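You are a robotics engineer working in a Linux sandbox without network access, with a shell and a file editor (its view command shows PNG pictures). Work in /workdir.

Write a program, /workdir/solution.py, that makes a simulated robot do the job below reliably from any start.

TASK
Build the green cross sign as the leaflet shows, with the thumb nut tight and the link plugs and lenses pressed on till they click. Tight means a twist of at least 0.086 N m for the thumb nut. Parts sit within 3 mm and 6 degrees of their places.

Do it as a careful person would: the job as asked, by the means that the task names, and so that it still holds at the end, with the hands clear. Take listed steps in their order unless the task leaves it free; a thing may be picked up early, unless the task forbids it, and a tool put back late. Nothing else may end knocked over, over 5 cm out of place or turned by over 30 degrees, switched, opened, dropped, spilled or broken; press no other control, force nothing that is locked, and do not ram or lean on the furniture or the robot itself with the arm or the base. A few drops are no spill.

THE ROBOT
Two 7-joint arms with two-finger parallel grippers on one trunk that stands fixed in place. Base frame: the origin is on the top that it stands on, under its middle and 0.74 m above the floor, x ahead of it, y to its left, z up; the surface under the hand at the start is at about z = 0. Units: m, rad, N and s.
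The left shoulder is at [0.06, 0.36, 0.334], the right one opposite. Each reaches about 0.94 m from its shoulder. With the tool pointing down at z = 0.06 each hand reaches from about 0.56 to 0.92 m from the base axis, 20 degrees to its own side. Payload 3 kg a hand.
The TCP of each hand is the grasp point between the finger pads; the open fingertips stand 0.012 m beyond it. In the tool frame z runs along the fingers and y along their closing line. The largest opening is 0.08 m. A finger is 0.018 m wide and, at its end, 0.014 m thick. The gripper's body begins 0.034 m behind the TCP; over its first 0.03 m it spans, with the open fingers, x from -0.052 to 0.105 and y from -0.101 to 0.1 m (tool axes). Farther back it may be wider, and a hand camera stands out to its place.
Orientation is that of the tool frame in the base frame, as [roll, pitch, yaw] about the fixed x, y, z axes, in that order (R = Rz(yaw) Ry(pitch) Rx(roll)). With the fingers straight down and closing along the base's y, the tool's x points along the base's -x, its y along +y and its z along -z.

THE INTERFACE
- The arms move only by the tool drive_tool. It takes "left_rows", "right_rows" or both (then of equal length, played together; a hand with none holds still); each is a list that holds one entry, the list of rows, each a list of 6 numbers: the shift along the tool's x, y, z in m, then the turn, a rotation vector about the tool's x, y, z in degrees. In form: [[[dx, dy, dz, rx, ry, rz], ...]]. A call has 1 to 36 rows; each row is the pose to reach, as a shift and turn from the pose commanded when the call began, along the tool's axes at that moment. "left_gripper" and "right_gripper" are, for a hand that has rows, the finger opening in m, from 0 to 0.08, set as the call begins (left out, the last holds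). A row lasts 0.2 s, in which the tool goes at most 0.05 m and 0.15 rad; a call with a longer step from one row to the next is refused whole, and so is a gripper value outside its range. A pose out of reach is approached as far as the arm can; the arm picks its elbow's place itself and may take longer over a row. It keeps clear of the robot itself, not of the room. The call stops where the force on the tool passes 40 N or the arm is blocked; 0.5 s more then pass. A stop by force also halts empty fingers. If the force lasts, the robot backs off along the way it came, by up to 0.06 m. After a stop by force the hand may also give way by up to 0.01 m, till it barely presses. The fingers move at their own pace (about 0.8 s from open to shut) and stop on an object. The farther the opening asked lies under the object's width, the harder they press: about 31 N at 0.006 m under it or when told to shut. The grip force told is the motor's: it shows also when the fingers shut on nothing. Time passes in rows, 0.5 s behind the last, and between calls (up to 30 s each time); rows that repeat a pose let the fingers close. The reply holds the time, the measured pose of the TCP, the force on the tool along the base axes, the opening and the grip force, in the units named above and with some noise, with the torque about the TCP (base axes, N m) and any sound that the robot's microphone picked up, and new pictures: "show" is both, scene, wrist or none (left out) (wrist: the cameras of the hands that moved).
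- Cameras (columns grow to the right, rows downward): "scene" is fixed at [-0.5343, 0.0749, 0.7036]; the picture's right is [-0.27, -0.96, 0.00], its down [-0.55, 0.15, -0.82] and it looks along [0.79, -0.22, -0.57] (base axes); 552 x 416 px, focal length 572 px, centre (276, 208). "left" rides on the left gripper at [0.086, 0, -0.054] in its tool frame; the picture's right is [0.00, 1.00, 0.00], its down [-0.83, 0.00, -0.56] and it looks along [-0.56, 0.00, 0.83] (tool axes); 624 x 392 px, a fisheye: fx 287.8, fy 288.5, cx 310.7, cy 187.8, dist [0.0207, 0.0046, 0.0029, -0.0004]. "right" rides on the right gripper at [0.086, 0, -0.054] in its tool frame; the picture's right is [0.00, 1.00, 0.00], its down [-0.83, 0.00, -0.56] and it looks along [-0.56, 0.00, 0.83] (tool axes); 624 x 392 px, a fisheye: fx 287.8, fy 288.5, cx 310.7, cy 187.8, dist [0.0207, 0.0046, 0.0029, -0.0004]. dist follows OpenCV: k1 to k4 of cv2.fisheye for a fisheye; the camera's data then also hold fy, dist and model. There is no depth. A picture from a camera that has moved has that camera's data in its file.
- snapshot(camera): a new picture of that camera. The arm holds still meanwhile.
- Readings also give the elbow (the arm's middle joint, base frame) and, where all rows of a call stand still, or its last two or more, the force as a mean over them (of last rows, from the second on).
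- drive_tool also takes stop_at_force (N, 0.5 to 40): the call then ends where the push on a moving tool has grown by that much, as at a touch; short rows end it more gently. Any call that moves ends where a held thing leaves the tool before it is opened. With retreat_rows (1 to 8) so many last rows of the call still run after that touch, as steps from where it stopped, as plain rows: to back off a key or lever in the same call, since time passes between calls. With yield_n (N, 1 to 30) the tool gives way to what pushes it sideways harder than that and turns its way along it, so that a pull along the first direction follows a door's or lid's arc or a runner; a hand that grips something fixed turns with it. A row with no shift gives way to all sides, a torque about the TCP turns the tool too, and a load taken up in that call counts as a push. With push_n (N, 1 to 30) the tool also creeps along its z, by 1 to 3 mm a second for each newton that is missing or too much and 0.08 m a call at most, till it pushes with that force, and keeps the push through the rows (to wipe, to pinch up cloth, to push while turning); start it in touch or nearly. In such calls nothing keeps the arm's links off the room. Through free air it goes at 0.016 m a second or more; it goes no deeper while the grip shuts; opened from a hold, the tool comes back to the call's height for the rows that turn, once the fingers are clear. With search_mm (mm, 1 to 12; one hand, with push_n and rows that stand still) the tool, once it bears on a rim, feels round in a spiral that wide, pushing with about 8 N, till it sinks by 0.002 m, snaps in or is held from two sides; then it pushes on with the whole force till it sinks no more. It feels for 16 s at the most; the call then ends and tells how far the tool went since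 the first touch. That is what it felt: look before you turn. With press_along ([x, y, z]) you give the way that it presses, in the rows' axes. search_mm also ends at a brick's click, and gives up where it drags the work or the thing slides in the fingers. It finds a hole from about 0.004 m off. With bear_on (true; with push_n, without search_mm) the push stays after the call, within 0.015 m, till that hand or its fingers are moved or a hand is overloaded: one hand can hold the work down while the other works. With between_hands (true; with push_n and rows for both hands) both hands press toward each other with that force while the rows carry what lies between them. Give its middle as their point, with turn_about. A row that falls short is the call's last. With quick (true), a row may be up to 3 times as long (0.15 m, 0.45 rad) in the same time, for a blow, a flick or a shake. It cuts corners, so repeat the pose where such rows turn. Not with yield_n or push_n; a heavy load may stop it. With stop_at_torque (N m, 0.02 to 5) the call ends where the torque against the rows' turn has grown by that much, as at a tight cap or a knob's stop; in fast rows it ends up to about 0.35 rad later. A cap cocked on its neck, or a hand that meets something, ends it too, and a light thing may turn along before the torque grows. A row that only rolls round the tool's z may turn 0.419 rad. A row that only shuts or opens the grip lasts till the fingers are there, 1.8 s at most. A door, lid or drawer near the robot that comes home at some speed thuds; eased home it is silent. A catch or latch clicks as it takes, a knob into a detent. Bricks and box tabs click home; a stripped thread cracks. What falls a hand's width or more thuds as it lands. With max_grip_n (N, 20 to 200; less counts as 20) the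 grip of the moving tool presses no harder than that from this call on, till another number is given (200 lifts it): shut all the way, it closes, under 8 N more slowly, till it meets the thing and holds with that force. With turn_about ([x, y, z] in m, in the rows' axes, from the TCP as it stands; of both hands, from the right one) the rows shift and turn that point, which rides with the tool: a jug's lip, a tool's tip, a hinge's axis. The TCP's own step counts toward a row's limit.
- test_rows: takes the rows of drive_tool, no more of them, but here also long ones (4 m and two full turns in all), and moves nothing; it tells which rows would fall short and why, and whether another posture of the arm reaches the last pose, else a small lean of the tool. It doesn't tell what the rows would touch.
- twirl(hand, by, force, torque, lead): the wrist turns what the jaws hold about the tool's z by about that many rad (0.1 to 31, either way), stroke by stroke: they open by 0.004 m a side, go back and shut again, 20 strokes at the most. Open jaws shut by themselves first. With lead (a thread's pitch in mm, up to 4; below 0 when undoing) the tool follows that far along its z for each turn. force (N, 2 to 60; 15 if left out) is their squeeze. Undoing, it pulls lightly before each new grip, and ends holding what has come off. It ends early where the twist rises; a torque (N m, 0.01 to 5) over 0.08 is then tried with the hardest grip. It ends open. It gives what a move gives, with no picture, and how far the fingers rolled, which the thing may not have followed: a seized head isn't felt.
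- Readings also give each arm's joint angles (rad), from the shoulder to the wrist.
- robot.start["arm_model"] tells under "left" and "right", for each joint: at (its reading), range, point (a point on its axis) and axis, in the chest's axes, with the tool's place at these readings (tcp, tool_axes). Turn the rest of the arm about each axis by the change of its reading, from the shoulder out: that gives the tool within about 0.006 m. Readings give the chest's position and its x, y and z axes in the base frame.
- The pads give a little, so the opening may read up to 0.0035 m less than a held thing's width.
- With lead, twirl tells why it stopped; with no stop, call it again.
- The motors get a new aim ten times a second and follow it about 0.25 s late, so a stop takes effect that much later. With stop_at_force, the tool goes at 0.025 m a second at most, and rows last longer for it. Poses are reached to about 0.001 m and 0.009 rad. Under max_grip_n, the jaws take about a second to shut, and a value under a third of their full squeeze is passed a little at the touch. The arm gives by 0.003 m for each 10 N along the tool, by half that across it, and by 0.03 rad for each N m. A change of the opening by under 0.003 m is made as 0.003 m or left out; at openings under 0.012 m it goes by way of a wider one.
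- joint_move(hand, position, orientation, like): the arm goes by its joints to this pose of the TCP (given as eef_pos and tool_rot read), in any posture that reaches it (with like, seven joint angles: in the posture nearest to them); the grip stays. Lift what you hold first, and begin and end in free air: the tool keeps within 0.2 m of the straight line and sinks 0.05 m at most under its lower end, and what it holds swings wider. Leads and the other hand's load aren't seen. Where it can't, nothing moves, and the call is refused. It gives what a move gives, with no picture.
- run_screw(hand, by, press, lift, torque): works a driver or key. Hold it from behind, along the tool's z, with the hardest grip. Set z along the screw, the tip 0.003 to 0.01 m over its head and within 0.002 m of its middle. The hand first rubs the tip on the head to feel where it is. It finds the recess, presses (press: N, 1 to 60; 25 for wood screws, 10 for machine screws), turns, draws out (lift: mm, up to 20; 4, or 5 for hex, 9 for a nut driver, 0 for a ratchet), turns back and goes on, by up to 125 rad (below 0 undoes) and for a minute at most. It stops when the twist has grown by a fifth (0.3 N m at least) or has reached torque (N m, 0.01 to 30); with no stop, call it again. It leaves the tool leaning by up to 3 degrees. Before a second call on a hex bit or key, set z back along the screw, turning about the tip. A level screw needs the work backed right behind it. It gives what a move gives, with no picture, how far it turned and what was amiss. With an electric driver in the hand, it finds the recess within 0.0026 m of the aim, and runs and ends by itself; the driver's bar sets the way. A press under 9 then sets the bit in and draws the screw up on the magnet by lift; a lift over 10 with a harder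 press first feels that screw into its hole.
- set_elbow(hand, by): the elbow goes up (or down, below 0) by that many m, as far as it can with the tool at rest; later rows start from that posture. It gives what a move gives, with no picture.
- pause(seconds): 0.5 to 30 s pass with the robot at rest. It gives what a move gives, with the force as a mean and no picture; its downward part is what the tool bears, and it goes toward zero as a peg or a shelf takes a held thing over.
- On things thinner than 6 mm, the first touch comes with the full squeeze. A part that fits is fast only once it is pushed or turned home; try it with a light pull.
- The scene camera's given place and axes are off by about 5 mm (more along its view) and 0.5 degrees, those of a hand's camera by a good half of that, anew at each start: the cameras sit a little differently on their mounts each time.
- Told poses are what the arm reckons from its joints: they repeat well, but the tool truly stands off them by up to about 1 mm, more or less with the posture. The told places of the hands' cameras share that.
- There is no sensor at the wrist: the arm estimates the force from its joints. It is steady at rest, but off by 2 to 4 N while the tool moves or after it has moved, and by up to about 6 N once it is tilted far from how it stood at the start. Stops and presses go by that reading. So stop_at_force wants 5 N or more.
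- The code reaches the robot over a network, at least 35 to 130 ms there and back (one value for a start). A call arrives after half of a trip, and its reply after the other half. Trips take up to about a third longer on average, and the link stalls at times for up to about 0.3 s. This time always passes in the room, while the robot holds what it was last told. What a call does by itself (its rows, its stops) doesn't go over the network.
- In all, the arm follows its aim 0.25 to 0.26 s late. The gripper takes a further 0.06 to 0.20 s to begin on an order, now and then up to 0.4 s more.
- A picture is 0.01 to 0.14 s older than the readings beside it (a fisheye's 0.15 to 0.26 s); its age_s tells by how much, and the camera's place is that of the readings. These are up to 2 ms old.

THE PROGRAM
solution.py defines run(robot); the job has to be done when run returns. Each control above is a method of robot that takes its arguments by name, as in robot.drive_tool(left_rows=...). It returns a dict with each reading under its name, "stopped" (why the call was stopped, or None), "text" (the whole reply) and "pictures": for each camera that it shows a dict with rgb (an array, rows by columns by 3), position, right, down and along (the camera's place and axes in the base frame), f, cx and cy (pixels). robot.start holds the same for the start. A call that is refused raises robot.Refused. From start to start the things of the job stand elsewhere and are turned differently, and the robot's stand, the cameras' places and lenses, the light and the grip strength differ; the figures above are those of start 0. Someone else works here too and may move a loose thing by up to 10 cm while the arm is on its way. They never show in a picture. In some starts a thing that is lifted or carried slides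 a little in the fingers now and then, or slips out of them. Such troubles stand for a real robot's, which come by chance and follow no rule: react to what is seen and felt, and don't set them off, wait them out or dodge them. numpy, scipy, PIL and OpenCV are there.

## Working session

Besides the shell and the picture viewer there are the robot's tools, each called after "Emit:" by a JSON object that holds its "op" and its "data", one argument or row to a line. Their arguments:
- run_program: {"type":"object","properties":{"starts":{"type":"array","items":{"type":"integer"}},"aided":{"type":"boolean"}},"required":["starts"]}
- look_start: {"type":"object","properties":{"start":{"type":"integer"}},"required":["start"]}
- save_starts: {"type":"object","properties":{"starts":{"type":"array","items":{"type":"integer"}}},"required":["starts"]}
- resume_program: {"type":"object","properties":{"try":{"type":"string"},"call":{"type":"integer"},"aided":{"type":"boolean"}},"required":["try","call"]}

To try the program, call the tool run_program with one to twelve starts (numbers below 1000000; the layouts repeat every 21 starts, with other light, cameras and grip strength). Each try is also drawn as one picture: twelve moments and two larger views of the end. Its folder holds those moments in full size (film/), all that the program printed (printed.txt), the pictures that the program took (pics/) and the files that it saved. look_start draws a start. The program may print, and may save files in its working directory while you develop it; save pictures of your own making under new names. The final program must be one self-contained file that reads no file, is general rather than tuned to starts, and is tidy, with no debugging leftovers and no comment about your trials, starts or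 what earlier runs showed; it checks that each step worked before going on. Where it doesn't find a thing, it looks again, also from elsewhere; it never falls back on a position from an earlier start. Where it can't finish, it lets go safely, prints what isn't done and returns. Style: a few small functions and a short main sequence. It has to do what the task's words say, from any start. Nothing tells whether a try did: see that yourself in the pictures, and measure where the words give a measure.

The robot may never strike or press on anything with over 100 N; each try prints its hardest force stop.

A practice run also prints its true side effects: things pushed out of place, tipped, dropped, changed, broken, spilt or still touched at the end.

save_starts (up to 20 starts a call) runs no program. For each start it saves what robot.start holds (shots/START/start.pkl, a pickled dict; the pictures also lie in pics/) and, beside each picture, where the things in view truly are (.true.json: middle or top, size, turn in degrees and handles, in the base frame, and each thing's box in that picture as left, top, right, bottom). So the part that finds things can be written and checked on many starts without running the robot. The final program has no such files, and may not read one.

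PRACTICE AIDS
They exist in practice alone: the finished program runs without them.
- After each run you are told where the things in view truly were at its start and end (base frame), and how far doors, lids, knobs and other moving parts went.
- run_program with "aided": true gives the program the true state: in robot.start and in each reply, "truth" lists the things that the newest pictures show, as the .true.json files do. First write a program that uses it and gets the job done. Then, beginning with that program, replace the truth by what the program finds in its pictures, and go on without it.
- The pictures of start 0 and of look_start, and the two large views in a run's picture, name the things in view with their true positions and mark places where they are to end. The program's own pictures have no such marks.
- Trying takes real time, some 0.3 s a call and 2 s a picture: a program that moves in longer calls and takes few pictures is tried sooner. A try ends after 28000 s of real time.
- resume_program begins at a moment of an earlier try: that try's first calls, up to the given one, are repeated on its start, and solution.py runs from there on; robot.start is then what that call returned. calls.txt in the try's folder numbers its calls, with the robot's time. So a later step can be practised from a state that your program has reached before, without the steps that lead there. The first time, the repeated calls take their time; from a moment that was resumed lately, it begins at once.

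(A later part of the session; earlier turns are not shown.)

```bash
cd /workdir && wc -l src/*.py && cat src/a_geom.py src/b_arm.py src/c_things.py
```

```text
  113 src/a_geom.py
  169 src/b_arm.py
  140 src/c_things.py
  217 src/d_vision.py
   45 src/dev.py
  231 src/e_bench.py
  146 src/f_cell.py
  233 src/g_plan.py
  436 src/h_skills.py
 1730 total
"""Builds the green cross sign: driver block, thumb nut, light modules, link plugs, lenses.

Poses are 4 x 4 matrices in the base frame, lengths in m and angles in rad, unless a name says otherwise.
"""
import itertools
from contextlib import contextmanager, suppress
from dataclasses import dataclass, replace
from functools import cached_property

import cv2
import numpy as np
from scipy import ndimage
from scipy.sparse.csgraph import dijkstra
from scipy.spatial.distance import cdist
from scipy.spatial.transform import Rotation

MM = 0.001
DEG = np.pi / 180


class Setback(Exception):
    """A step did not work; it may be tried again."""


class Mishap(Setback):
    """A part has got away near this place, and may now lie any way up."""

    def __init__(self, message, kind, place):
        super().__init__(message)
        self.kind, self.place = kind, place


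# ---------------------------------------------------------------- geometry

def shift(x=0.0, y=0.0, z=0.0):
    pose = np.eye(4)
    pose[:3, 3] = x, y, z
    return pose


def turn(axes, angles):
    pose = np.eye(4)
    pose[:3, :3] = Rotation.from_euler(axes, angles).as_matrix()
    return pose


def to_pose(step):
    """The pose of a shift and a rotation vector."""
    pose = shift(*step[:3])
    pose[:3, :3] = Rotation.from_rotvec(step[3:]).as_matrix()
    return pose


def step_between(a, b):
    """The shift and rotation vector from pose a to pose b, in the axes of a."""
    relative = inv(a) @ b
    return np.r_[relative[:3, 3], Rotation.from_matrix(relative[:3, :3]).as_rotvec()]


def near(a, b, distance, angle):
    step = step_between(a, b)
    return norm(step[:3]) < distance and norm(step[3:]) < angle


def apply(pose, points):
    return points @ np.swapaxes(pose[..., :3, :3], -1, -2) + pose[..., None, :3, 3]


def norm(vectors):
    return np.sqrt(np.einsum("...i,...i", vectors, vectors))


def unit(vectors):
    return vectors / (norm(vectors)[..., None] + 1e-12)


def line(a, b, stride=0.03):
    """Evenly spaced poses after a, up to b."""
    step = step_between(a, b)
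    count = int(max(norm(step[:3]) / stride, norm(step[3:]) / 0.12)) + 1
    return [a @ to_pose(step * i / count) for i in range(1, count + 1)]


def rod(a, b, radius):
    """Balls (x, y, z, radius) that fill a capsule."""
    a, b = np.array(a, float), np.array(b, float)
    count = int(np.ceil(norm(b - a) / radius * 1.2)) + 1
    return np.c_[np.linspace(a, b, count), np.full(count, radius)]


def moved(pose, balls):
    centres = apply(pose, balls[:, :3])
    return np.concatenate([centres, np.broadcast_to(balls[:, 3:], centres.shape[:-1] + (1,))], -1)


def gap_to_balls(balls, others):
    batches = np.array_split(balls.reshape(-1, 4), balls.size // 4000 + 1)
    gaps = [(cdist(batch[:, :3], others[:, :3]) - others[:, 3]).min(1) - batch[:, 3] for batch in batches]
    return np.concatenate(gaps).reshape(balls.shape[:-1])


def outside_by(beyond):
    """The signed distance from a shape, given how far a point lies beyond each pair of its faces."""
    return norm(np.maximum(beyond, 0)) + np.minimum(beyond.max(-1), 0)


def gap_to_box(balls, box):
    pose, size = box
    return outside_by(abs(apply(inv(pose), balls[..., :3])) - np.asarray(size) / 2) - balls[..., 3]


inv = np.linalg.inv
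DOWN = turn("y", np.pi)


# ---------------------------------------------------------------- the robot

MAST = np.vstack([rod((0, 0, 0.015), (0, 0, 0.03), 0.05), rod((-0.15, -0.05, 0.72), (-0.15, 0.05, 0.72), 0.07),
                  *[rod((-0.006, y, 0.1), (-0.138, y, 0.7), 0.026) for y in (-0.012, 0.012)],
                  *[rod((-0.08, y, 0.098), (0.058, y, 0.098), 0.018) for y in (-0.015, 0.015)]])
PALM = np.vstack([rod((0, -0.072, -0.069), (0, 0.072, -0.069), 0.033),
                  *[rod((x, -0.087, -0.048), (x, 0.087, -0.048), 0.015) for x in (-0.006, 0.006)],
                  rod((0, -0.065, -0.125), (0, 0.065, -0.125), 0.026),
                  rod((-0.033, 0, -0.07), (-0.033, 0, -0.06), 0.024),
                  rod((0.04, 0, -0.085), (0.093, 0, -0.069), 0.021)])
FINGER = np.vstack([*[rod((-0.006, y, z), (0.006, y, z), 0.0035) for y in (0.0035, 0.011) for z in (0.0085, 0.003, -0.003)],
                    *[rod((-0.005, y, z), (0.005, y, z), 0.0065) for y, z in ((0.009, -0.009), (0.015, -0.016), (0.021, -0.023), (0.021, -0.031))],
                    list(itertools.product((-0.008, 0.008), (0.001, 0.013), (0.011, 0.003), [0.001]))])


def hand_balls(opening, kind=None, grip=None):
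    """The hand, and with a kind also the part that it holds; the grip is that part's pose in the tool frame."""
    finger = FINGER + [0, opening / 2, 0, 0]
    balls = [PALM, finger, finger * [1, -1, 1, 1]]
    if kind:
        x, y, _ = kind.size / 2 - (radius := kind.size[2] / 2) * 0.8
        balls += [moved(grip, rod((-x, side, 0), (x, side, 0), radius)) for side in (-y, y)]
    return np.vstack(balls)


class Arm:
    """One arm: its kinematics, its latest readings and its controls."""

    def __init__(self, robot, side):
        self.robot, self.side = robot, side
        model, chest = robot.start["arm_model"][side], np.array(robot.start["chest position"])
        self.zero, self.limits = np.array(model["at"]), np.array(model["range"])
        self.points, self.axes = model["point"] + chest, unit(np.array(model["axis"]))
        self.tool = shift(*(model["tcp"] + chest))
        self.tool[:3, :3] = Rotation.from_matrix(np.transpose(model["tool_axes"])).as_matrix()
        self.shapes = self.link_shapes()
        self.mount, self.part, self.grip, self.clicked = np.eye(4), None, None, False
        self.read(robot.start)
        self.aim = self.pose

    def link_shapes(self):
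        """Balls for the foot and the six links before the hand, in the posture of the arm model."""
        shoulder, _, upper, elbow, wrist, _, flange = self.points
        up, rise, out = np.array([0, 0, 1.0]), unit(upper - shoulder), self.tool[:3, 2]
        fore = self.axes[4] * np.sign(self.axes[4] @ (wrist - elbow))
        a2, a4, a6 = self.axes[1::2]
        rods = [[(shoulder - 0.32 * up, shoulder - 0.32 * up - [0.08, 0, 0], 0.075),
                 *[(shoulder - [0, side * 0.078, 0.33], shoulder - [0.13, side * 0.055, 0.33], 0.019) for side in (-1, 1)],
                 (shoulder - 0.26 * up, shoulder - 0.27 * up - [0.06, 0, 0], 0.069),
                 (shoulder - 0.22 * up, shoulder - 0.14 * up, 0.06)],
                [(shoulder - 0.1 * up - 0.03 * a2, shoulder - 0.07 * a2, 0.06),
                 (shoulder - 0.03 * a2, shoulder + 0.03 * a2, 0.06)],
                [(shoulder + 0.07 * a2, shoulder + 0.1 * rise + 0.03 * a2, 0.06),
                 (shoulder + 0.14 * rise, shoulder + 0.23 * rise, 0.06)],
                [(upper - 0.06 * rise + 0.02 * a4, elbow + 0.06 * a4, 0.055),
                 (elbow - 0.02 * a4, elbow + 0.02 * a4, 0.055)],
                [(elbow - 0.06 * a4, wrist - 0.3 * fore - 0.01 * a4, 0.055),
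                 (wrist - 0.27 * fore, wrist - 0.21 * fore, 0.056)],
                [(wrist - 0.2 * fore - 0.03 * a6, wrist - 0.13 * fore - 0.08 * a6, 0.04),
                 (wrist - 0.1 * fore - 0.085 * a6, wrist - 0.09 * a6, 0.037), (wrist - 0.08 * a6, wrist, 0.05)],
                [(flange - 0.035 * out, flange - 0.15 * out, 0.048)]]
        return [np.vstack([rod(*r) for r in link]) for link in rods]

    def links(self, postures):
        """How the foot and each link have moved from the arm model, for each posture."""
        turns = Rotation.from_rotvec(((postures - self.zero)[..., None] * self.axes).reshape(-1, 3))
        turns = turns.as_matrix().reshape(-1, 7, 3, 3)
        frames = np.tile(np.eye(4), (len(turns), 8, 1, 1))
        frames[:, 1:, :3, :3] = turns
        frames[:, 1:, :3, 3] = self.points - (turns @ self.points[..., None])[..., 0]
        for i in range(1, 8):
            frames[:, i] = frames[:, i - 1] @ frames[:, i]
        return frames

    def balls(self, postures, hand=None):
        """For the foot, each link and the hand: its balls in each posture."""
        frames = self.links(postures)
        hand = hand_balls(self.width, self.part and self.part.kind, self.grip) if hand is None else hand
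        return [moved(frames[:, i], shape) for i, shape in enumerate(self.shapes + [moved(self.tool, hand)])]

    def jacobian(self, postures):
        frames = self.links(postures)
        tool = frames[:, 7] @ self.tool
        axes = (frames[:, 1:, :3, :3] @ self.axes[..., None])[..., 0]
        points = (frames[:, 1:, :3, :3] @ self.points[..., None])[..., 0] + frames[:, 1:, :3, 3]
        return tool, np.concatenate([np.cross(axes, tool[:, None, :3, 3] - points), 0.3 * axes], 2)

    def solve(self, pose, postures):
        """The postures next to the given ones that put the tool at the pose, and which of them get there."""
        for attempt in range(25):
            tool, slopes = self.jacobian(postures)
            twist = Rotation.from_matrix(pose[..., :3, :3] @ np.swapaxes(tool[:, :3, :3], 1, 2)).as_rotvec()
            error = np.c_[pose[..., :3, 3] - tool[:, :3, 3], 0.3 * twist]
            if abs(error).max() < 1e-4 or attempt > 12 and (norm(error) < 1e-4).sum() > 5:
                break
            damped = np.swapaxes(slopes, 1, 2) @ slopes + 1e-4 * np.eye(6)
            change = (slopes @ np.linalg.solve(damped, error[..., None]))[..., 0]
            change /= np.maximum(1, abs(change).max(1, keepdims=True) / 0.4)
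            postures = np.clip(postures + change, *self.limits.T)
        return postures, norm(error) < 0.5 * MM

    def seeds(self, pose):
        """Postures of many kinds from which to solve for the pose."""
        way = pose[:3, 3] - 0.2 * pose[:3, 2] - self.points[0]
        bearing = np.arctan2(way[1], way[0]) * self.axes[0, 2]
        return np.array([[bearing + swing, 0.4, -swing, 2.3, roll, 0.7, spin] for swing in (-1.3, -0.6, 0, 0.6, 1.3)
                         for roll in (-1.5, 0, 1.5) for spin in (-2.7, -0.8, 1.1)])

    def read(self, reply):
        self.pose = shift(*reply[f"{self.side}_eef_pos"]) @ turn("xyz", reply[f"{self.side}_tool_rot"])
        self.posture = np.array(reply[f"{self.side}_joint angles"])
        self.width = reply[f"{self.side}_width"]
        self.clicked |= any(sound in str(reply.get("heard")) for sound in ("snap", "click"))
        return reply

    def rows(self, poses):
        rows = [step_between(self.aim, pose) / [1, 1, 1, DEG, DEG, DEG] for pose in poses]
        return {f"{self.side}_rows": [np.array(rows).tolist()]}

    def drive(self, poses, opening=None, **options):
        if opening is not None:
            options[f"{self.side}_gripper"] = float(np.clip(opening, 0, 0.08))
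        reply = self.read(self.robot.drive_tool(**self.rows(poses), **options))
        on_course = norm(self.pose[:3, 3] - poses[-1][:3, 3]) < 2 * MM
        self.aim = poses[-1] if on_course and not reply["stopped"] and "push_n" not in options else self.pose
        self.check_load(reply)
        return reply

    def move(self, pose, stride=0.02):
        for _ in range(2):
            if self.drive(line(self.aim, pose, stride))["stopped"] or near(self.pose, pose, 3 * MM, 2 * DEG):
                break
        if not near(self.pose, pose, 6 * MM, 3 * DEG):
            raise Setback(f"the {self.side} hand did not get to {pose[:3, 3].round(2)}")

    def set_fingers(self, opening):
        self.drive([self.aim], opening)

    def joint_move(self, pose, posture):
        """Tells whether the robot took the order."""
        with suppress(self.robot.Refused):
            angles = Rotation.from_matrix(pose[:3, :3]).as_euler("xyz")
            reply = self.read(self.robot.joint_move(hand=self.side, position=pose[:3, 3].tolist(),
                                                    orientation=angles.tolist(), like=posture.tolist()))
            self.aim = self.pose if reply["stopped"] else pose
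            self.check_load(reply)
            return True

    def swing(self, start, goal):
        """Goes from one posture to another and tells if it got there.

        It goes in pieces that are nearly straight, since for a wide arc the robot picks a way of its own.
        """
        first, middle, pose = self.jacobian(np.linspace(start, goal, 3))[0]
        if norm((first + pose - 2 * middle)[:3, 3]) > 0.06 or not self.joint_move(pose, goal):
            if abs(goal - start).max() > 0.3:
                return self.swing(start, (start + goal) / 2) and self.swing((start + goal) / 2, goal)
            poses = line(self.aim, pose, 0.02)
            if "fall short" not in self.robot.test_rows(**self.rows(poses))["text"]:
                self.drive(poses)
        return near(self.pose, pose, 6 * MM, 3 * DEG) and abs(self.posture - goal).max() < 0.4

    def check_load(self, reply):
        if self.part and (self.width < 8 * MM or "left the tool" in str(reply["stopped"])):
            lost, self.part = self.part, None
            self.set_fingers(self.width + 0.01)
            raise Mishap(f"a {lost.kind.name} slipped out of the fingers", lost.kind, self.pose[:3, 3])


# ---------------------------------------------------------------- the things

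AFAR = 0.6
LATTICE = np.stack(np.meshgrid(*[np.linspace(-0.5, 0.5, 15)] * 3), -1).reshape(-1, 3)


def solid(size, centre=(0, 0, 0)):
    """The corners of a cuboid that is given in mm."""
    return np.unique(np.array(list(itertools.product((-0.5, 0.5), repeat=3))) * size + centre, axis=0) * MM


def rounded(size, radius):
    """Points round a cuboid with rounded edges that is given in mm."""
    ball = unit(np.array(list(itertools.product((-1, 0, 1), repeat=3)))) * radius * MM
    return (solid(np.array(size) - 2 * radius)[:, None] + ball).reshape(-1, 3)


def disc(diameter, x, y, *heights):
    """Points round a level disc or an upright cylinder that is given in mm."""
    return np.array([(x + diameter / 2 * np.cos(a), y + diameter / 2 * np.sin(a), z)
                     for a in np.arange(16) * np.pi / 8 for z in heights]) * MM


def quarter_turns(count=4):
    return [turn("z", 2 * np.pi * i / count) for i in range(count)]


def fourfold(tint, points):
    return [(tint, apply(quarter, points)) for quarter in quarter_turns()]


def lens_body(length):
    return [("green", np.vstack([solid((length, 54, 39.5), (0, 0, -1.25)), solid((length - 5, 49, 0), (0, 0, 21))])),
            ("dark", solid((length - 4, 50, 0), (0, 0, -21))), (None, solid((length - 4, 50, 0), (0, 0, 18)))]


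@dataclass(eq=False)
class Kind:
    """A kind of thing, about its middle: z is up and x points away from the stud once it is fitted."""
    name: str
    size: np.ndarray
    symmetry: int
    shapes: list

    @property
    def tint(self):
        """The tint of all its faces."""
        return self.shapes[0][0] or "grey"

    @property
    def mark(self):
        """The tint of its lit face."""
        return self.shapes[0][0] or "white"

    @cached_property
    def body(self):
        """Points that fill the thing."""
        lattice = LATTICE[norm(LATTICE[:, :2]) < 0.51] if self is NUT else LATTICE
        return np.vstack([apply(box, lattice * size) for box, size in Part(self, np.eye(4)).boxes])


@dataclass(eq=False)
class Part:
    """A thing of the kit. Its lead is how many more votes it has for this way round than for any other."""
    kind: Kind
    pose: np.ndarray
    match: float = 1.0
    seen_from: float = AFAR
    lead: float = 0.0
    tumbled: bool = False
    fitted: bool = False
    misfits: int = 0

    @property
    def place(self):
        return self.pose[:3, 3]

    @property
    def credit(self):
        return 2 * self.fitted + self.tumbled + self.match

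    @property
    def doubtful(self):
        """Whether a close picture leaves in doubt that it is there, or where its pins are."""
        return not self.tumbled and (self.match < 0.6 or self.kind is PLUG and self.lead < 12)

    @property
    def boxes(self):
        pins = [(self.pose @ shift(x, 0, -9.5 * MM), (4 * MM, 4 * MM, 9 * MM)) for x in (-14 * MM, 14 * MM)]
        return [(self.pose, self.kind.size)] + pins * (self.kind is PLUG)

    def fix_in(self, seat):
        self.pose, self.fitted = seat, True

    def with_lead(self, lead):
        """A module is doubted unless its marks tell which way round it lies: much else is white and oblong."""
        return replace(self, lead=lead, match=self.match * (ramp(lead, -8, 8) if self.kind is MODULE else 1))

    def turned_like(self, model):
        """Of the poses in which the part looks the same, the one next to the model."""
        twins = [self.pose @ same for same in quarter_turns(self.kind.symmetry)]
        return min(twins, key=lambda twin: norm(step_between(model, twin)[3:]))

    def lies_at(self, pose):
        return near(self.turned_like(pose), pose, 8 * MM, 15 * DEG)


DRIVER = Kind("driver block", np.array([40, 40, 12]) * MM, 4,
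              [("black", solid((40, 40, 12))), *fourfold("brass", disc(8.4, 14.5, 0, 6)),
               *[shape for z in (-6, 6) for shape in [(None, solid((40, 40, 0), (0, 0, z))), ("dark", disc(6.8, 0, 0, z)),
                                                      *fourfold("dark", disc(4.6, 13.5, 13.5, z))]]])
NUT = Kind("thumb nut", np.array([16, 16, 14]) * MM, 72,
           [("brass", disc(16, 0, 0, -7, 7)), *[("dark", disc(6.4, 0, 0, z)) for z in (-7, 7)]])
MODULE = Kind("light module", np.array([70, 26, 12]) * MM, 1,
              [(None, solid((70, 26, 12))), *[(None, solid((70, 26, 0), (0, 0, z))) for z in (-6, 6)],
               ("red", disc(10.4, -28, 0, 6.3)), *[("dark", disc(5.6, x, 0, z)) for x in (-11, 27) for z in (-6, 6)],
               *[("yellow", disc(9, x, y, 6.3)) for x in (-0.5, 16.3) for y in (-6.2, 6.2)]])
PLUG = Kind("link plug", np.array([37, 12, 10]) * MM, 2,
            [("red", rounded((37, 12, 10), 0.8)),
             *[(None, np.vstack([disc(3.8, x, 0, -6, -11), disc(2, x, 0, -13.3)])) for x in (-14, 14)]])
SQUARE_LENS = Kind("square lens", np.array([54, 54, 42]) * MM, 4,
                   [*lens_body(54), *fourfold("gap", solid((0, 18, 31), (-27, 0, -5.5)))])
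LONG_LENS = Kind("long lens", np.array([84, 54, 42]) * MM, 1, [*lens_body(84), ("gap", solid((0, 18, 31), (-42, 0, -5.5)))])
PLUG_BLOCK = Kind("plug block", np.array([52, 144, 12]) * MM, 2,
                  [("wood", solid((52, 144, 12))), *[("dark", disc(5.6, x, y, 6)) for x in (-14, 14) for y in (-54, -18, 18, 54)]])
BOARD = Kind("base", np.array([270, 270, 12]) * MM, 4,
             [("grey", solid((232, 62, 4), (0, 0, 8))), ("grey", solid((62, 232, 4), (0, 0, 8))),
              *fourfold("dark", disc(8, 114.5, 114.5, 6.3))])
LEAFLET = Kind("leaflet", np.array([420, 4, 297]) * MM, 1, [("white", solid((420, 0, 297), (0, -2, 0)))])
RACK = Kind("rack of another kit", np.array([234, 58, 84]) * MM, 2, [("light", solid((226, 7, 0), (0, y, 42))) for y in (-22, 22)])
ON_ITS_STAND = shift(z=5 * MM) @ turn("x", -30 * DEG) @ shift(0, 2 * MM, 148.5 * MM)
KIT = {DRIVER: 1, NUT: 1, MODULE: 4, PLUG: 4, SQUARE_LENS: 1, LONG_LENS: 4}
NUT_PITCH, NUT_TWIST = 1 * MM, 0.13
CLICKING = PLUG, SQUARE_LENS, LONG_LENS
SEATS = {DRIVER: (0, 22), NUT: (0, 35), MODULE: (70.5, 22), PLUG: (29, 34), SQUARE_LENS: (0, 32), LONG_LENS: (70.5, 32)}
FLIPS_FROM_END_SIDE_BACK = {DRIVER: (1, 1, 2), NUT: (1, 1, 2), MODULE: (2, 1, 2), PLUG: (1, 0, 1),
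                            SQUARE_LENS: (1, 1, 2), LONG_LENS: (1, 2, 2)}
CUBE_TURNS = [to_pose(np.r_[0, 0, 0, vector]).round() for vector in Rotation.create_group("O").as_rotvec()]
```

```bash
cd /workdir && cat src/d_vision.py src/e_bench.py
```

```text
# ---------------------------------------------------------------- seeing

def ramp(values, low, high):
    return np.clip((values - low) / (high - low), 0, 1)


def tints(rgb):
    """For each colour that matters, how well each pixel has it."""
    r, g, b = np.moveaxis(np.log(rgb + 4), 2, 0)
    yellow = 2 * g - r - b
    for _ in range(2):
        yellow -= np.median(yellow[(abs(yellow) < 0.12) & (g > 3)])
    table = float(np.median(np.append((r - b)[(abs(yellow) < 0.06) & (abs(r - b - 0.56) < 0.22) & (g < 4.8)], 0.5)))
    found = {"green": ramp(np.minimum(g - r, g - b), 0.1, 0.35), "yellow": g - b,
             "red": np.maximum(ramp(r - g, 0.45, 0.9), ramp(np.minimum(-yellow, r - g), 0.06, 0.22) * ramp(g, 3.6, 4.2)),
             "grey": ramp(abs(r - b), table - 0.1, table - 0.33),
             "wood": ramp(yellow + ramp(g, 5.1, 6.5), 0.05, 0.13) * (r > g - 0.1)}
    return {**found, "any": np.clip(sum(found.values()), 0, 1), "dark": -g, "light": ramp(g - cv2.GaussianBlur(g, (0, 0), 6), -0.2, 0.4),
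            "white": found["grey"] * ramp(g, 4.2, 4.9), "black": found["grey"] * ramp(g, 4.7, 4.2),
            "brass": ramp(g - b, 0.3, 0.75) * (r > g - 0.1), "gap": 1 - found["green"] * ramp(g, 2.4, 3.4)}


class View:
    """A picture of a hand camera. The balls are those of the robot, which hides what lies behind them."""

    def __init__(self, arm, picture, balls):
        self.arm, self.told = arm, shift(*picture["position"])
        axes = np.transpose([picture["right"], picture["down"], picture["along"]])
        self.told[:3, :3] = Rotation.from_matrix(axes).as_matrix()
        self.focal, self.centre = np.array([picture["f"], picture["fy"]]), np.array([picture["cx"], picture["cy"]])
        self.distortion = [*picture["dist"][::-1], 1]
        self.rgb = cv2.GaussianBlur(picture["rgb"].astype(np.float32), (0, 0), 0.8)
        self.tints = {name: np.int16(1000 * shade) for name, shade in tints(self.rgb).items()}
        self.free = np.zeros(self.rgb.shape[:2], np.float32)
        self.free[3:-3, 3:-3] = 9
        self.free *= norm(np.indices(self.free.shape).T[..., ::-1] - self.centre).T < 1.07 * self.focal[0]
        distances = norm(balls[:, :3] - self.eye)
        for i in np.argsort(-distances):
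            middle = self.project(balls[i:i + 1, :3])[0]
            if norm(middle - self.centre) < 1.3 * self.focal[0] and distances[i] > 1.5 * balls[i, 3]:
                radius = self.focal[0] * np.arcsin(balls[i, 3] / distances[i]) + 4
                cv2.circle(self.free, middle.round().astype(int).tolist(), int(radius), distances[i] - balls[i, 3], -1)

    @property
    def pose(self):
        return self.told @ self.arm.mount

    @property
    def eye(self):
        return self.pose[:3, 3]

    def remoteness(self, pose):
        """The distance to a place on the table; it counts the more, the flatter the place is seen."""
        return norm(pose[:3, 3] - self.eye) ** 2 / self.eye[2]

    def pixels(self, rays):
        aside = np.hypot(rays[..., 0], rays[..., 1]) + 1e-12
        angle = np.arctan2(aside, rays[..., 2])
        return self.centre + self.focal * rays[..., :2] * (angle * np.polyval(self.distortion, angle ** 2) / aside)[..., None]

    def project(self, points):
        return self.pixels(apply(inv(self.pose), points))

    def shade(self, tint, pixels=None):
        """How well the pixels, or all of the picture, have this tint."""
        return (self.tints[tint] if pixels is None else sample(self.tints[tint], pixels)) / np.float32(1000)

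    def sees(self, points, boxes=()):
        """Which points lie in the picture with neither the robot nor one of the boxes in front of them."""
        seen = sample(self.free, self.project(points), cv2.INTER_NEAREST) > norm(points - self.eye)
        for pose, size in boxes:
            eye, half = apply(inv(pose), self.eye), np.asarray(size) / 2 - 0.3 * MM
            rays = apply(inv(pose), points) - eye + 1e-12
            middle, reach = -eye / rays, half / abs(rays)
            seen &= np.maximum((middle - reach).max(-1), 0) > np.minimum((middle + reach).min(-1), 1)
        return seen


def sample(image, pixels, how=cv2.INTER_LINEAR):
    places = pixels.reshape(len(pixels), -1, 2).astype(np.float32)
    return cv2.remap(image, places, None, how).reshape(pixels.shape[:-1] + image.shape[2:])


def outline(view, corners):
    """Points along the outline of a convex shape as the view has it, and the outward way there in the picture."""
    rays = corners - view.eye
    facing = Rotation.align_vectors([[0, 0, 1]], [rays.mean(0)])[0].apply(rays)
    rim = corners[cv2.convexHull((1000 * facing[:, :2] / facing[:, 2:]).astype(np.float32), returnPoints=False)[:, 0]]
    rim = np.vstack([rim, rim[:1]])
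    run = np.r_[0, np.cumsum(norm(np.diff(view.project(rim), axis=0)))]
    marks = (np.arange(count := int(run[-1] / 4) + 1) + 0.5) * run[-1] / count
    behind, points, ahead = [np.stack([np.interp(marks + lead, run, axis) for axis in rim.T], 1) for lead in (-1, 0, 1)]
    return points, unit(view.project(ahead) - view.project(behind))[:, ::-1] * [1, -1]


def edge_offsets(view, tint, pixels, outward, reach):
    """How many pixels outward the tint ends at each of the pixels; NaN where it has no edge within reach."""
    steps = np.arange(-reach - 2.5, reach + 2.6, 0.5)
    across = pixels[:, None] + outward[:, None] * steps[:, None]
    colour, steps = sample(view.rgb, across), steps[4:-4]
    shade = view.shade(tint, across) if tint else 0.6 * np.log(colour + 20)
    drop, slope = shade[:, :-8] - shade[:, 8:], norm(colour[:, 3:-5] - colour[:, 5:-3])
    drop = drop if tint else norm(drop)
    before, here, after = slope[:, :-2], slope[:, 1:-1], slope[:, 2:]
    offsets = steps[1:-1] + 0.25 * (before - after) / np.minimum(before - 2 * here + after, -1e-6)
    merit = drop[:, 1:-1] * (drop[:, 1:-1] > 0.18) * (here > before) * (here >= after) / (1 + (steps[1:-1] / reach) ** 2)
    return np.where(merit.max(1) > 0, offsets[np.arange(len(pixels)), merit.argmax(1)], np.nan)


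def edges(view, kind, pose, reach, boxes=()):
    """The outline points of a thing that are in sight, the outward ways, the offsets of the edges, the share in sight."""
    found, share = [], None
    for tint, corners in kind.shapes:
        points, outward = outline(view, apply(pose, corners))
        seen = view.sees(points, [*boxes, (pose, kind.size)] if found else boxes)
        if kind in (SQUARE_LENS, LONG_LENS) and pose[2, 2] < 0.5:
            seen |= view.sees(points, boxes) & ~view.sees(points, [(pose @ shift(z=-0.022), kind.size - [0.004, 0.004, 0.041])])
        seen &= min(cv2.minAreaRect(view.project(points).astype(np.float32))[1]) > 2
        share = share if found else seen.mean()
        found.append(np.c_[points, outward, edge_offsets(view, tint, view.project(points), outward, reach)][seen])
    found = np.vstack(found)
    return found[:, :3], found[:, 3:5], found[:, 5], share


def shortfall(view, to_camera, points, outward, offsets):
    """By how many pixels the outline points miss their edges when they are brought to the camera in this way."""
    gone = view.pixels(apply(to_camera, points)) - view.project(points)
    return ((gone * outward).sum(1) - offsets)[np.isfinite(offsets)]


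def best_change(misses, so_far, spread, scale):
    """The change of the unknowns that makes the misses (pixels) small; stray misses count little."""
    now = misses(np.zeros(len(spread)))
    slopes = np.stack([(misses(1e-6 * nudge) - now) / 1e-6 for nudge in np.eye(len(spread))], 1)
    change = np.zeros(len(spread))
    for width in np.geomspace(3 * scale, scale, 8):
        weighted = slopes.T / (1 + ((now + slopes @ change) / width) ** 2) ** 2
        change = -np.linalg.solve(weighted @ slopes + np.diag(spread ** -2.0), weighted @ now + so_far / spread ** 2)
    return change


def fit(views, kind, pose, spread, boxes=(), axes=np.eye(3), reaches=(8, 4, 2)):
    """Moves the pose till the thing's outlines lie on edges. The spread (mm, degrees) is its freedom along the axes."""
    spread, so_far, frame = np.array(spread) * [MM, MM, MM, DEG, DEG, DEG], np.zeros(6), pose.copy()
    frame[:3, :3] = axes
    for reach in reaches:
        found = [(view, *edges(view, kind, pose, reach, boxes)[:3]) for view in views]

        def misses(change):
            motion = frame @ to_pose(change) @ inv(frame)
            return np.concatenate([shortfall(view, inv(view.pose) @ motion, *rest) for view, *rest in found])

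        change = best_change(misses, so_far, spread, 0.3 * reach)
        pose, so_far = frame @ to_pose(change) @ inv(frame) @ pose, so_far + change
    return pose


def calibrate(arms, views, base):
    """Finds how the cameras sit on the hands, and with that the pose of the base, from views of it."""
    spread = np.array([10, 10, 0.01, 0.01, 0.01, 50] + [3, 3, 3, 6, 6, 6] * 2) * MM
    so_far = np.concatenate([np.zeros(6)] + [step_between(np.eye(4), arm.mount) for arm in arms])
    for reach in (20, 12, 6, 3, 2):
        found = [(view, *edges(view, BOARD, base, reach)[:3]) for view in views]

        def misses(change):
            motion, slips = base @ to_pose(change[:6]) @ inv(base), dict(zip(arms, change[6:].reshape(2, 6)))
            return np.concatenate([shortfall(view, to_pose(-slips[view.arm]) @ inv(view.pose) @ motion, *rest)
                                   for view, *rest in found])

        change = best_change(misses, so_far, spread, 0.5 * reach)
        base, so_far = base @ to_pose(change[:6]), so_far + change
        for arm, slip in zip(arms, change[6:].reshape(2, 6)):
            arm.mount = arm.mount @ to_pose(slip)
    return base


def agreement(view, kind, pose, boxes=()):
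    """The share of a thing's outlines that the picture bears out, the votes for it, and the share that is in sight."""
    *_, offsets, share = edges(view, kind, pose, 2, boxes)
    hits = (abs(offsets) < 1.2).sum()
    return hits / (len(offsets) + 1), hits - 0.3 * len(offsets), share


def ground_grid(centre, half, cell):
    steps = np.arange(-round(half / cell), round(half / cell) + 1) * cell
    return np.stack(np.meshgrid(centre[0] + steps, centre[1] + steps, [0.0], indexing="ij"), -1)[:, :, 0]


def ground_map(views, tint, grid, heights):
    """Seen from above: where a column can stand that has the tint at all these heights in all views."""
    ground = np.full(grid.shape[:2], np.nan)
    for view, height in itertools.product(views, heights):
        points = grid + [0, 0, height]
        pixels = view.project(points)
        seen = sample(view.free, pixels, cv2.INTER_NEAREST) > norm(points - view.eye)
        ground = np.fmin(ground, cv2.GaussianBlur(np.where(seen, view.shade(tint, pixels), np.nan), (3, 3), 0))
    return np.nan_to_num(ground)


def matches(grid, ground, inside, around, degrees, least):
    """Poses with their scores where the map is full within the inside rectangles (x, y, length, width) and empty around."""
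    cell, (best, yaws) = grid[1, 0, 0] - grid[0, 0, 0], np.zeros((2, *ground.shape))
    local = ground_grid((0, 0), norm(np.array(around[2:])) / 2 + norm(np.array(around[:2])), cell)
    for yaw in degrees * DEG:
        *inner, outer = [ramp((abs(apply(turn("z", -yaw), local)[..., :2] - rect[:2]) - np.array(rect[2:]) / 2).max(-1),
                              cell / 2, -cell / 2) for rect in (*inside, around)]
        inner = np.max(inner, 0)
        scores = cv2.filter2D(ground, -1, inner / inner.sum() - (outer - inner) / (outer - inner).sum())
        best, yaws = np.maximum(scores, best), np.where(scores > best, yaw, yaws)
    poses = []
    while best.max() > least and len(poses) < 8:
        peak = np.unravel_index(best.argmax(), best.shape)
        poses.append((shift(*grid[peak]) @ turn("z", yaws[peak]), best[peak]))
        best[norm(grid - grid[peak]) < 0.6 * max(inside[0][2:])] = 0
    return poses


# ---------------------------------------------------------------- what stands where

STANDING, SLIDING = (10, 10, 0.01, 0.01, 0.01, 3), (8, 8, 0.01, 0.01, 0.01, 15)
TUMBLING, SEATING = (8, 8, 8, 10, 10, 15), (0.5, 0.5, 2, 0.5, 0.5, 1)


def ways_to_lie(kind):
    """The different turns in which a thing of this kind takes up the same room."""
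    ways = []
    for way in CUBE_TURNS:
        known = any(np.allclose(way @ same, other) for same in quarter_turns(min(kind.symmetry, 4)) for other in ways)
        if np.allclose(abs(way[:3, :3]) @ kind.size, kind.size, atol=2.5 * MM) and not known:
            ways.append(way)
    return ways


def resting(kind, way):
    """The pose of a thing that lies on the ground in this way."""
    return shift(z=abs(way[2, :3]) @ kind.size / 2) @ way


def flips_left(kind, pose):
    """How often a part that lies like this has to be tipped over before it can be taken for fitting."""
    return FLIPS_FROM_END_SIDE_BACK[kind][abs(pose[2, :3]).argmax()] * bool(pose[2, 2] < abs(pose[2, :2]).max())


def squared(pose, direction):
    """The pose turned about its middle till one of its faces looks in that direction."""
    face = max([*pose[:3, :3].T, *-pose[:3, :3].T], key=lambda normal: normal @ direction)
    return to_pose(np.r_[pose[:3, 3], Rotation.align_vectors([direction], [face])[0].as_rotvec()]) @ shift(*-pose[:3, 3]) @ pose


class Bench:
    """All that is known of the things on the table."""

    def __init__(self):
        self.base = self.leaflet = self.block = self.rack = None
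        self.fixtures, self.parts = [(shift(0.8, 0, 0.14), (1, 2, 0.28))], []

    def boxes(self, but=None):
        return self.fixtures + [box for part in self.parts if part is not but for box in part.boxes]

    def floor(self, points):
        """The height of what a part lies on at these points."""
        decks = [(self.base, BOARD.size)] + [(self.base @ quarter @ shift(z=11 * MM), (0.218, 0.047, 8 * MM))
                                             for quarter in quarter_turns()[:2]]
        decks += [(self.block, PLUG_BLOCK.size)] * (self.block is not None)
        return np.max([(abs(apply(inv(pose), points)[..., :2]) < np.array(size[:2]) / 2).all(-1) * (pose[2, 3] + size[2] / 2)
                       for pose, size in decks], 0)

    def settled(self, kind, pose):
        """The pose in which a part comes to rest that is let go like this."""
        way = squared(shift(*-pose[:3, 3]) @ pose, (0, 0, 1))
        return shift(*pose[:2, 3], self.floor(pose[None, :3, 3])[0]) @ resting(kind, way)

    def find_fixtures(self, views):
        """Finds the things that are no parts of the kit, and tells whether the base and the leaflet are among them."""
        grid = ground_grid((0.42, -0.22), 0.54, 3 * MM)

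        def best(kind, known, lift, *template):
            poses = [fit(views, kind, foot @ lift, STANDING) for foot, _ in matches(grid, *template)]
            votes = [sum(agreement(view, kind, fit([view], kind, pose, STANDING))[1] for view in views) for pose in poses]
            return poses[np.argmax(votes)] if max(votes, default=0) > 50 else known

        if self.base is None:
            self.base = best(BOARD, None, shift(z=6 * MM), ground_map(views, "grey", grid, [0.016]),
                             [(0, 0, 0.232, 0.062), (0, 0, 0.062, 0.232)], (0, 0, 0.27, 0.27), np.arange(0, 90, 3), 0.35)
        anything = ground_map(views, "any", grid, [0.01])
        self.leaflet = best(LEAFLET, self.leaflet, ON_ITS_STAND, anything,
                            [(0, 0.04, 0.42, 0.08)], (0, 0.0325, 0.46, 0.095), np.arange(-150, -9, 3), 0.4)
        self.block = best(PLUG_BLOCK, None, shift(z=6 * MM), anything,
                          [(0, 0, 0.052, 0.144)], (0, 0, 0.072, 0.164), np.arange(0, 180, 5), 0.3)
        rims = np.mean([ground_map([view], "light", grid, RACK.size[2:]) for view in views if view.eye[2] > 0.3], 0)
        self.rack = best(RACK, self.rack, shift(z=RACK.size[2] / 2), rims,
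                         [(0, y, 0.226, 0.009) for y in (-0.022, 0.022)], (0, 0, 0.25, 0.08), np.arange(-180, 0, 1.5), 0.04)
        if found := self.base is not None and self.leaflet is not None:
            self.list_fixtures()
        return found

    def list_fixtures(self):
        prop = self.leaflet @ inv(ON_ITS_STAND) @ shift(0, 0.17, 0.13), (0.42, 0.05, 0.26)
        stud = self.base @ shift(z=0.022), (0.006, 0.006, 0.032)
        self.fixtures = [(self.base, BOARD.size), (self.leaflet, LEAFLET.size), prop, stud]
        for quarter in quarter_turns():
            self.fixtures += [(self.base @ quarter @ shift(0.065, 0, 0.004), (0.13, 0.062, 0.012)),
                              (self.base @ quarter @ shift(0.055, 0, 0.009), (0.11, 0.047, 0.012)),
                              (self.base @ quarter @ shift(0.0785, 0, 0.015), (0.043, 0.005, 0.018))]
        self.fixtures += [(self.block, PLUG_BLOCK.size)] * (self.block is not None)
        if self.rack is not None:
            self.fixtures += [(self.rack @ shift(0, 0.025), RACK.size + [0, 0.05, 0.004]),
                              (self.rack @ shift(0, 0, -0.025), (0.172, 0.096, 0.032)),
                              (self.rack @ shift(0, 0.1, -0.025), (0.34, 0.2, 0.032))]

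    def gaps(self, balls, but=None):
        """How far each ball is from the table and from all that stands on it."""
        flat = balls.reshape(-1, 4)
        low, high = (flat[:, :3] - flat[:, 3:]).min(0), (flat[:, :3] + flat[:, 3:]).max(0)
        near = [(pose, size) for pose, size in self.boxes(but)
                if norm(pose[:3, 3].clip(low, high) - pose[:3, 3]) < 0.8 * max(size) + 0.03]
        gaps = [flat[:, 2] - flat[:, 3]] + [gap_to_box(flat, box) for box in near]
        return np.min(gaps, 0).reshape(balls.shape[:-1])

    def loose(self, kind):
        return [part for part in self.parts if part.kind is kind and not part.fitted]

    def wanted(self, kind):
        return KIT[kind] - sum(part.kind is kind and part.fitted for part in self.parts)

    def free_seats(self, newcomer):
        radius, height = np.array(SEATS[kind := newcomer.kind]) * MM
        seats = [self.base @ quarter @ shift(radius, 0, height) for quarter in quarter_turns()[:KIT[kind]]]
        taken = [part.place for part in self.parts if part.fitted and part.kind is kind]
        taken += [point for part in self.loose(kind) if part is not newcomer for point in apply(part.pose, part.kind.body)]
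        return [seat for seat in seats if all(gap_to_box(np.insert(np.reshape(taken, (-1, 3)), 3, 0, 1), (seat, kind.size)) > 0)]

    def lying(self, view, kind, foot):
        """The part of this kind that agrees best with the picture at that foot. Only plugs are taken to lie on their sides."""
        boxes = self.fixtures + [part.boxes[0] for part in self.parts if part.fitted]
        ways = [way for way in ways_to_lie(kind) if (way[2, 2] < 1 or foot[2, 3] > 0.01 if kind is PLUG else way[2, 2] == 1)]
        poses = [fit([view], kind, foot @ resting(kind, way), SLIDING, boxes, reaches=(5, 2)) for way in ways]
        verdicts = [agreement(view, kind, pose, boxes) for pose in poses]
        votes = [votes + 2 * way[2, 2] + sum(old.lead for old in self.loose(kind) if old.lies_at(pose))
                 for (_, votes, _), way, pose in zip(verdicts, ways, poses)]
        match, _, share = verdicts[chosen := np.argmax(votes)]
        return Part(kind, poses[chosen], match * min(1, share / 0.7), view.remoteness(foot)).with_lead(np.ptp(sorted(votes)[-2:]))

    def spot(self, view, kind):
        """The parts of this kind that the view shows lying flat."""
        height, extent, tint, found = view.eye[2], kind.size, kind.tint, []
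        grid = ground_grid(view.eye + 0.8 * height * view.pose[:3, 2], 0.06 + height, max(1.8 * MM, min(extent[:2]) / 14))
        grid[..., 2] = self.floor(grid)
        top = ground_map([view], kind.mark, grid, [extent[2]])
        ground = np.minimum(top, ground_map([view], tint, grid, [0.2 * extent[2]]) + 0.4 * (kind is MODULE))
        ground = ndimage.grey_closing(ground, 1 if tint == "green" else 5)
        yaws = np.arange(0, 90 if extent[0] == extent[1] else 180, 6)
        for foot, score in matches(grid, ground, [(0, 0, *extent[:2])], (0, 0, *extent[:2] + 0.012), yaws, 0.25):
            if view.sees(foot[None, :3, 3] + [0, 0, extent[2]], self.fixtures)[0]:
                found.append(self.lying(view, kind, foot))
                found[-1].match = np.sqrt(found[-1].match * score)
        return found

    def notice(self, view):
        """Brings the list of loose parts up to date with a picture."""
        found = [part for kind in KIT if self.wanted(kind) for part in self.spot(view, kind)
                 if part.match > (0.6 if self.floor(part.place[None]) else 0.44)]
        for old in [part for part in self.parts if not part.fitted]:
            again = next((new for new in found if new.kind is old.kind and norm(new.place - old.place) < 8 * MM), None)
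            again = not old.tumbled and again
            if again and again.lies_at(old.pose) and again.seen_from * old.match > 1.2 * old.seen_from * again.match:
                again.match, old.lead = 0, again.lead
            elif again or not self.wanted(old.kind):
                old.match = 0
            elif view.remoteness(old.pose) < min(1.2 * old.seen_from, AFAR):
                pose = fit([view], old.kind, old.pose, SLIDING, self.boxes(old), reaches=(10, 5, 2))
                match, _, share = agreement(view, old.kind, pose, self.boxes(old))
                if share > 0.7:
                    old.pose, old.match = pose, min(old.match, match) * (match > 0.35)
        self.admit(found)

    def admit(self, newcomers):
        """Lists more parts. Of two in one place the more credible stays, and no doubtful one beyond the kit's count."""
        candidates, self.parts = sorted(self.parts + newcomers, key=lambda part: -part.credit), []
        for part in candidates:
            core = np.array([[*part.place, 0.3 * min(part.kind.size)]])
            least = 0.6 * (sum(other.kind is part.kind for other in self.parts) >= KIT[part.kind])
            if part.credit > 1 or part.match > least and all(gap_to_box(core, other.boxes[0]) > 0 for other in self.parts):
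                self.parts.append(part)

    def unexplained(self, view, kind):
        """The picture as 1 where it has this kind's tint, -1 where not, and 0 where a known thing accounts for the tint."""
        alike = [part.boxes[0] for part in self.parts if part.kind.tint == kind.tint or kind.tint not in ("green", "red")]
        room = np.ones_like(view.free)
        for pose, size in alike + [box for box in self.fixtures if box[1][2] > 0.03]:
            pixels = view.project(apply(pose, LATTICE[::7] * (np.array(size) + 3 * MM)))
            if len(pixels := pixels[norm(pixels - view.centre) < 1.3 * view.focal[0]]):
                cv2.fillConvexPoly(room, cv2.convexHull(pixels.astype(np.int32)), 0)
        return np.minimum(2 * view.shade(kind.mark) - 1, room)

    def traces(self, views, kind, centre, half):
        """The places within that square where the views show the tint of this kind and no known thing, the plainest first."""
        thickness, cell = min(kind.size), max(3 * MM, min(kind.size) / 8)
        grid = ground_grid(centre, half, cell)
        grid[..., 2] = self.floor(grid) + thickness / 2
        grid = grid[:, :, None] + np.outer(np.arange(0, 0.05, 2 * cell), [0, 0, 1])
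        total, count = 0, 1
        for view in views:
            seen = view.sees(grid)
            total, count = total + seen * sample(self.unexplained(view, kind), view.project(grid)), count + seen
        filled = np.maximum(total / count, 0)
        core, around = [ndimage.gaussian_filter(filled, (width / cell, width / cell, 0.5)) for width in (kind.size[1] / 3, kind.size[0] / 2)]
        scores = (core - around) * (1 - 4 * grid[..., 2])
        points, scores, places = grid[scores > 0.03], scores[scores > 0.03], []
        scores *= self.gaps(np.insert(points, 3, 0, 1)) > 0 if len(points) else 0
        while scores.any() and len(places) < 3:
            places.append(points[scores.argmax()])
            scores[norm((points - places[-1])[:, :2]) < 0.02 + kind.size[0] / 2] = 0
        return places

    def identify(self, views, kind, place):
        """The part of this kind that lies about there, whichever way up."""
        boxes = [box for box in self.boxes() if gap_to_box(np.array([[*place, 0.1]]), box) < 0]

        def judged(shape, pose, spread, reaches=(5, 3, 2)):
            pose = fit(views, shape, pose, spread, boxes, reaches=reaches)
            match, votes, share = np.transpose([agreement(view, shape, pose, boxes) for view in views])
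            gap = self.gaps(np.insert(apply(pose, kind.body[::7]), 3, 0, 1)).min() * (spread is not SEATING)
            merit = votes.sum() * (1 if spread is TUMBLING else 1.15) / (1 + min(1, (gap / 0.008) ** 2))
            return merit, match @ share / (share.sum() + 0.1) * ramp(gap, -0.012, -0.006), spread, pose

        def best(verdicts, count):
            return sorted(verdicts, key=lambda verdict: -verdict[0])[:count]

        plain, foot = replace(kind, shapes=kind.shapes[:3 if kind is MODULE else 1]), shift(*place[:2], self.floor(place[None])[0])
        starts = [foot @ yaw @ resting(kind, way) @ shift(along) for way in (np.eye(4), turn("x", np.pi / 2), turn("y", np.pi / 2))
                  for yaw in quarter_turns(16)[:8] for along in {0, 0.4 * np.ptp(kind.size[:2]), -0.4 * np.ptp(kind.size[:2])}]
        flat = best([judged(plain, start, SLIDING, (20, 12, 6, 3)) for start in starts], 6)
        seated = [(SEATING, seat) for seat in self.free_seats(Part(kind, foot)) if norm(seat[:3, 3] - place) < 0.08]
        starts = [shift(z=lift) @ pose for *_, pose in flat + seated for lift in (0.002, 0.012, 0.03)]
        starts += [to_pose(np.r_[place, vector]) for vector in Rotation.random(30, 0).as_rotvec()]
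        leaning = best([judged(plain, start, TUMBLING, (24, 16, 10, 6, 3)) for start in starts], 4)
        leaning = best([judged(plain, pose @ shift(along * kind.size[0]), TUMBLING, (14, 10, 6, 3))
                        for *_, pose in leaning for along in (0, -0.12, 0.12)], 2)
        fine = best([judged(kind, pose @ way, spread) for *_, spread, pose in flat[:2] + leaning + seated
                     for way in ways_to_lie(kind)], None)
        votes, match, _, pose = fine[0]
        if kind is NUT:
            pose = max((pose @ end @ same for end in (DOWN, np.eye(4)) for same in quarter_turns(72)), key=lambda twin: twin[2, 0] + twin[2, 2])
        part = Part(kind, pose, match * (votes > 0), tumbled=True)
        return part.with_lead(votes - max([0] + [others for others, *_, pose in fine if not part.lies_at(pose)]))
```

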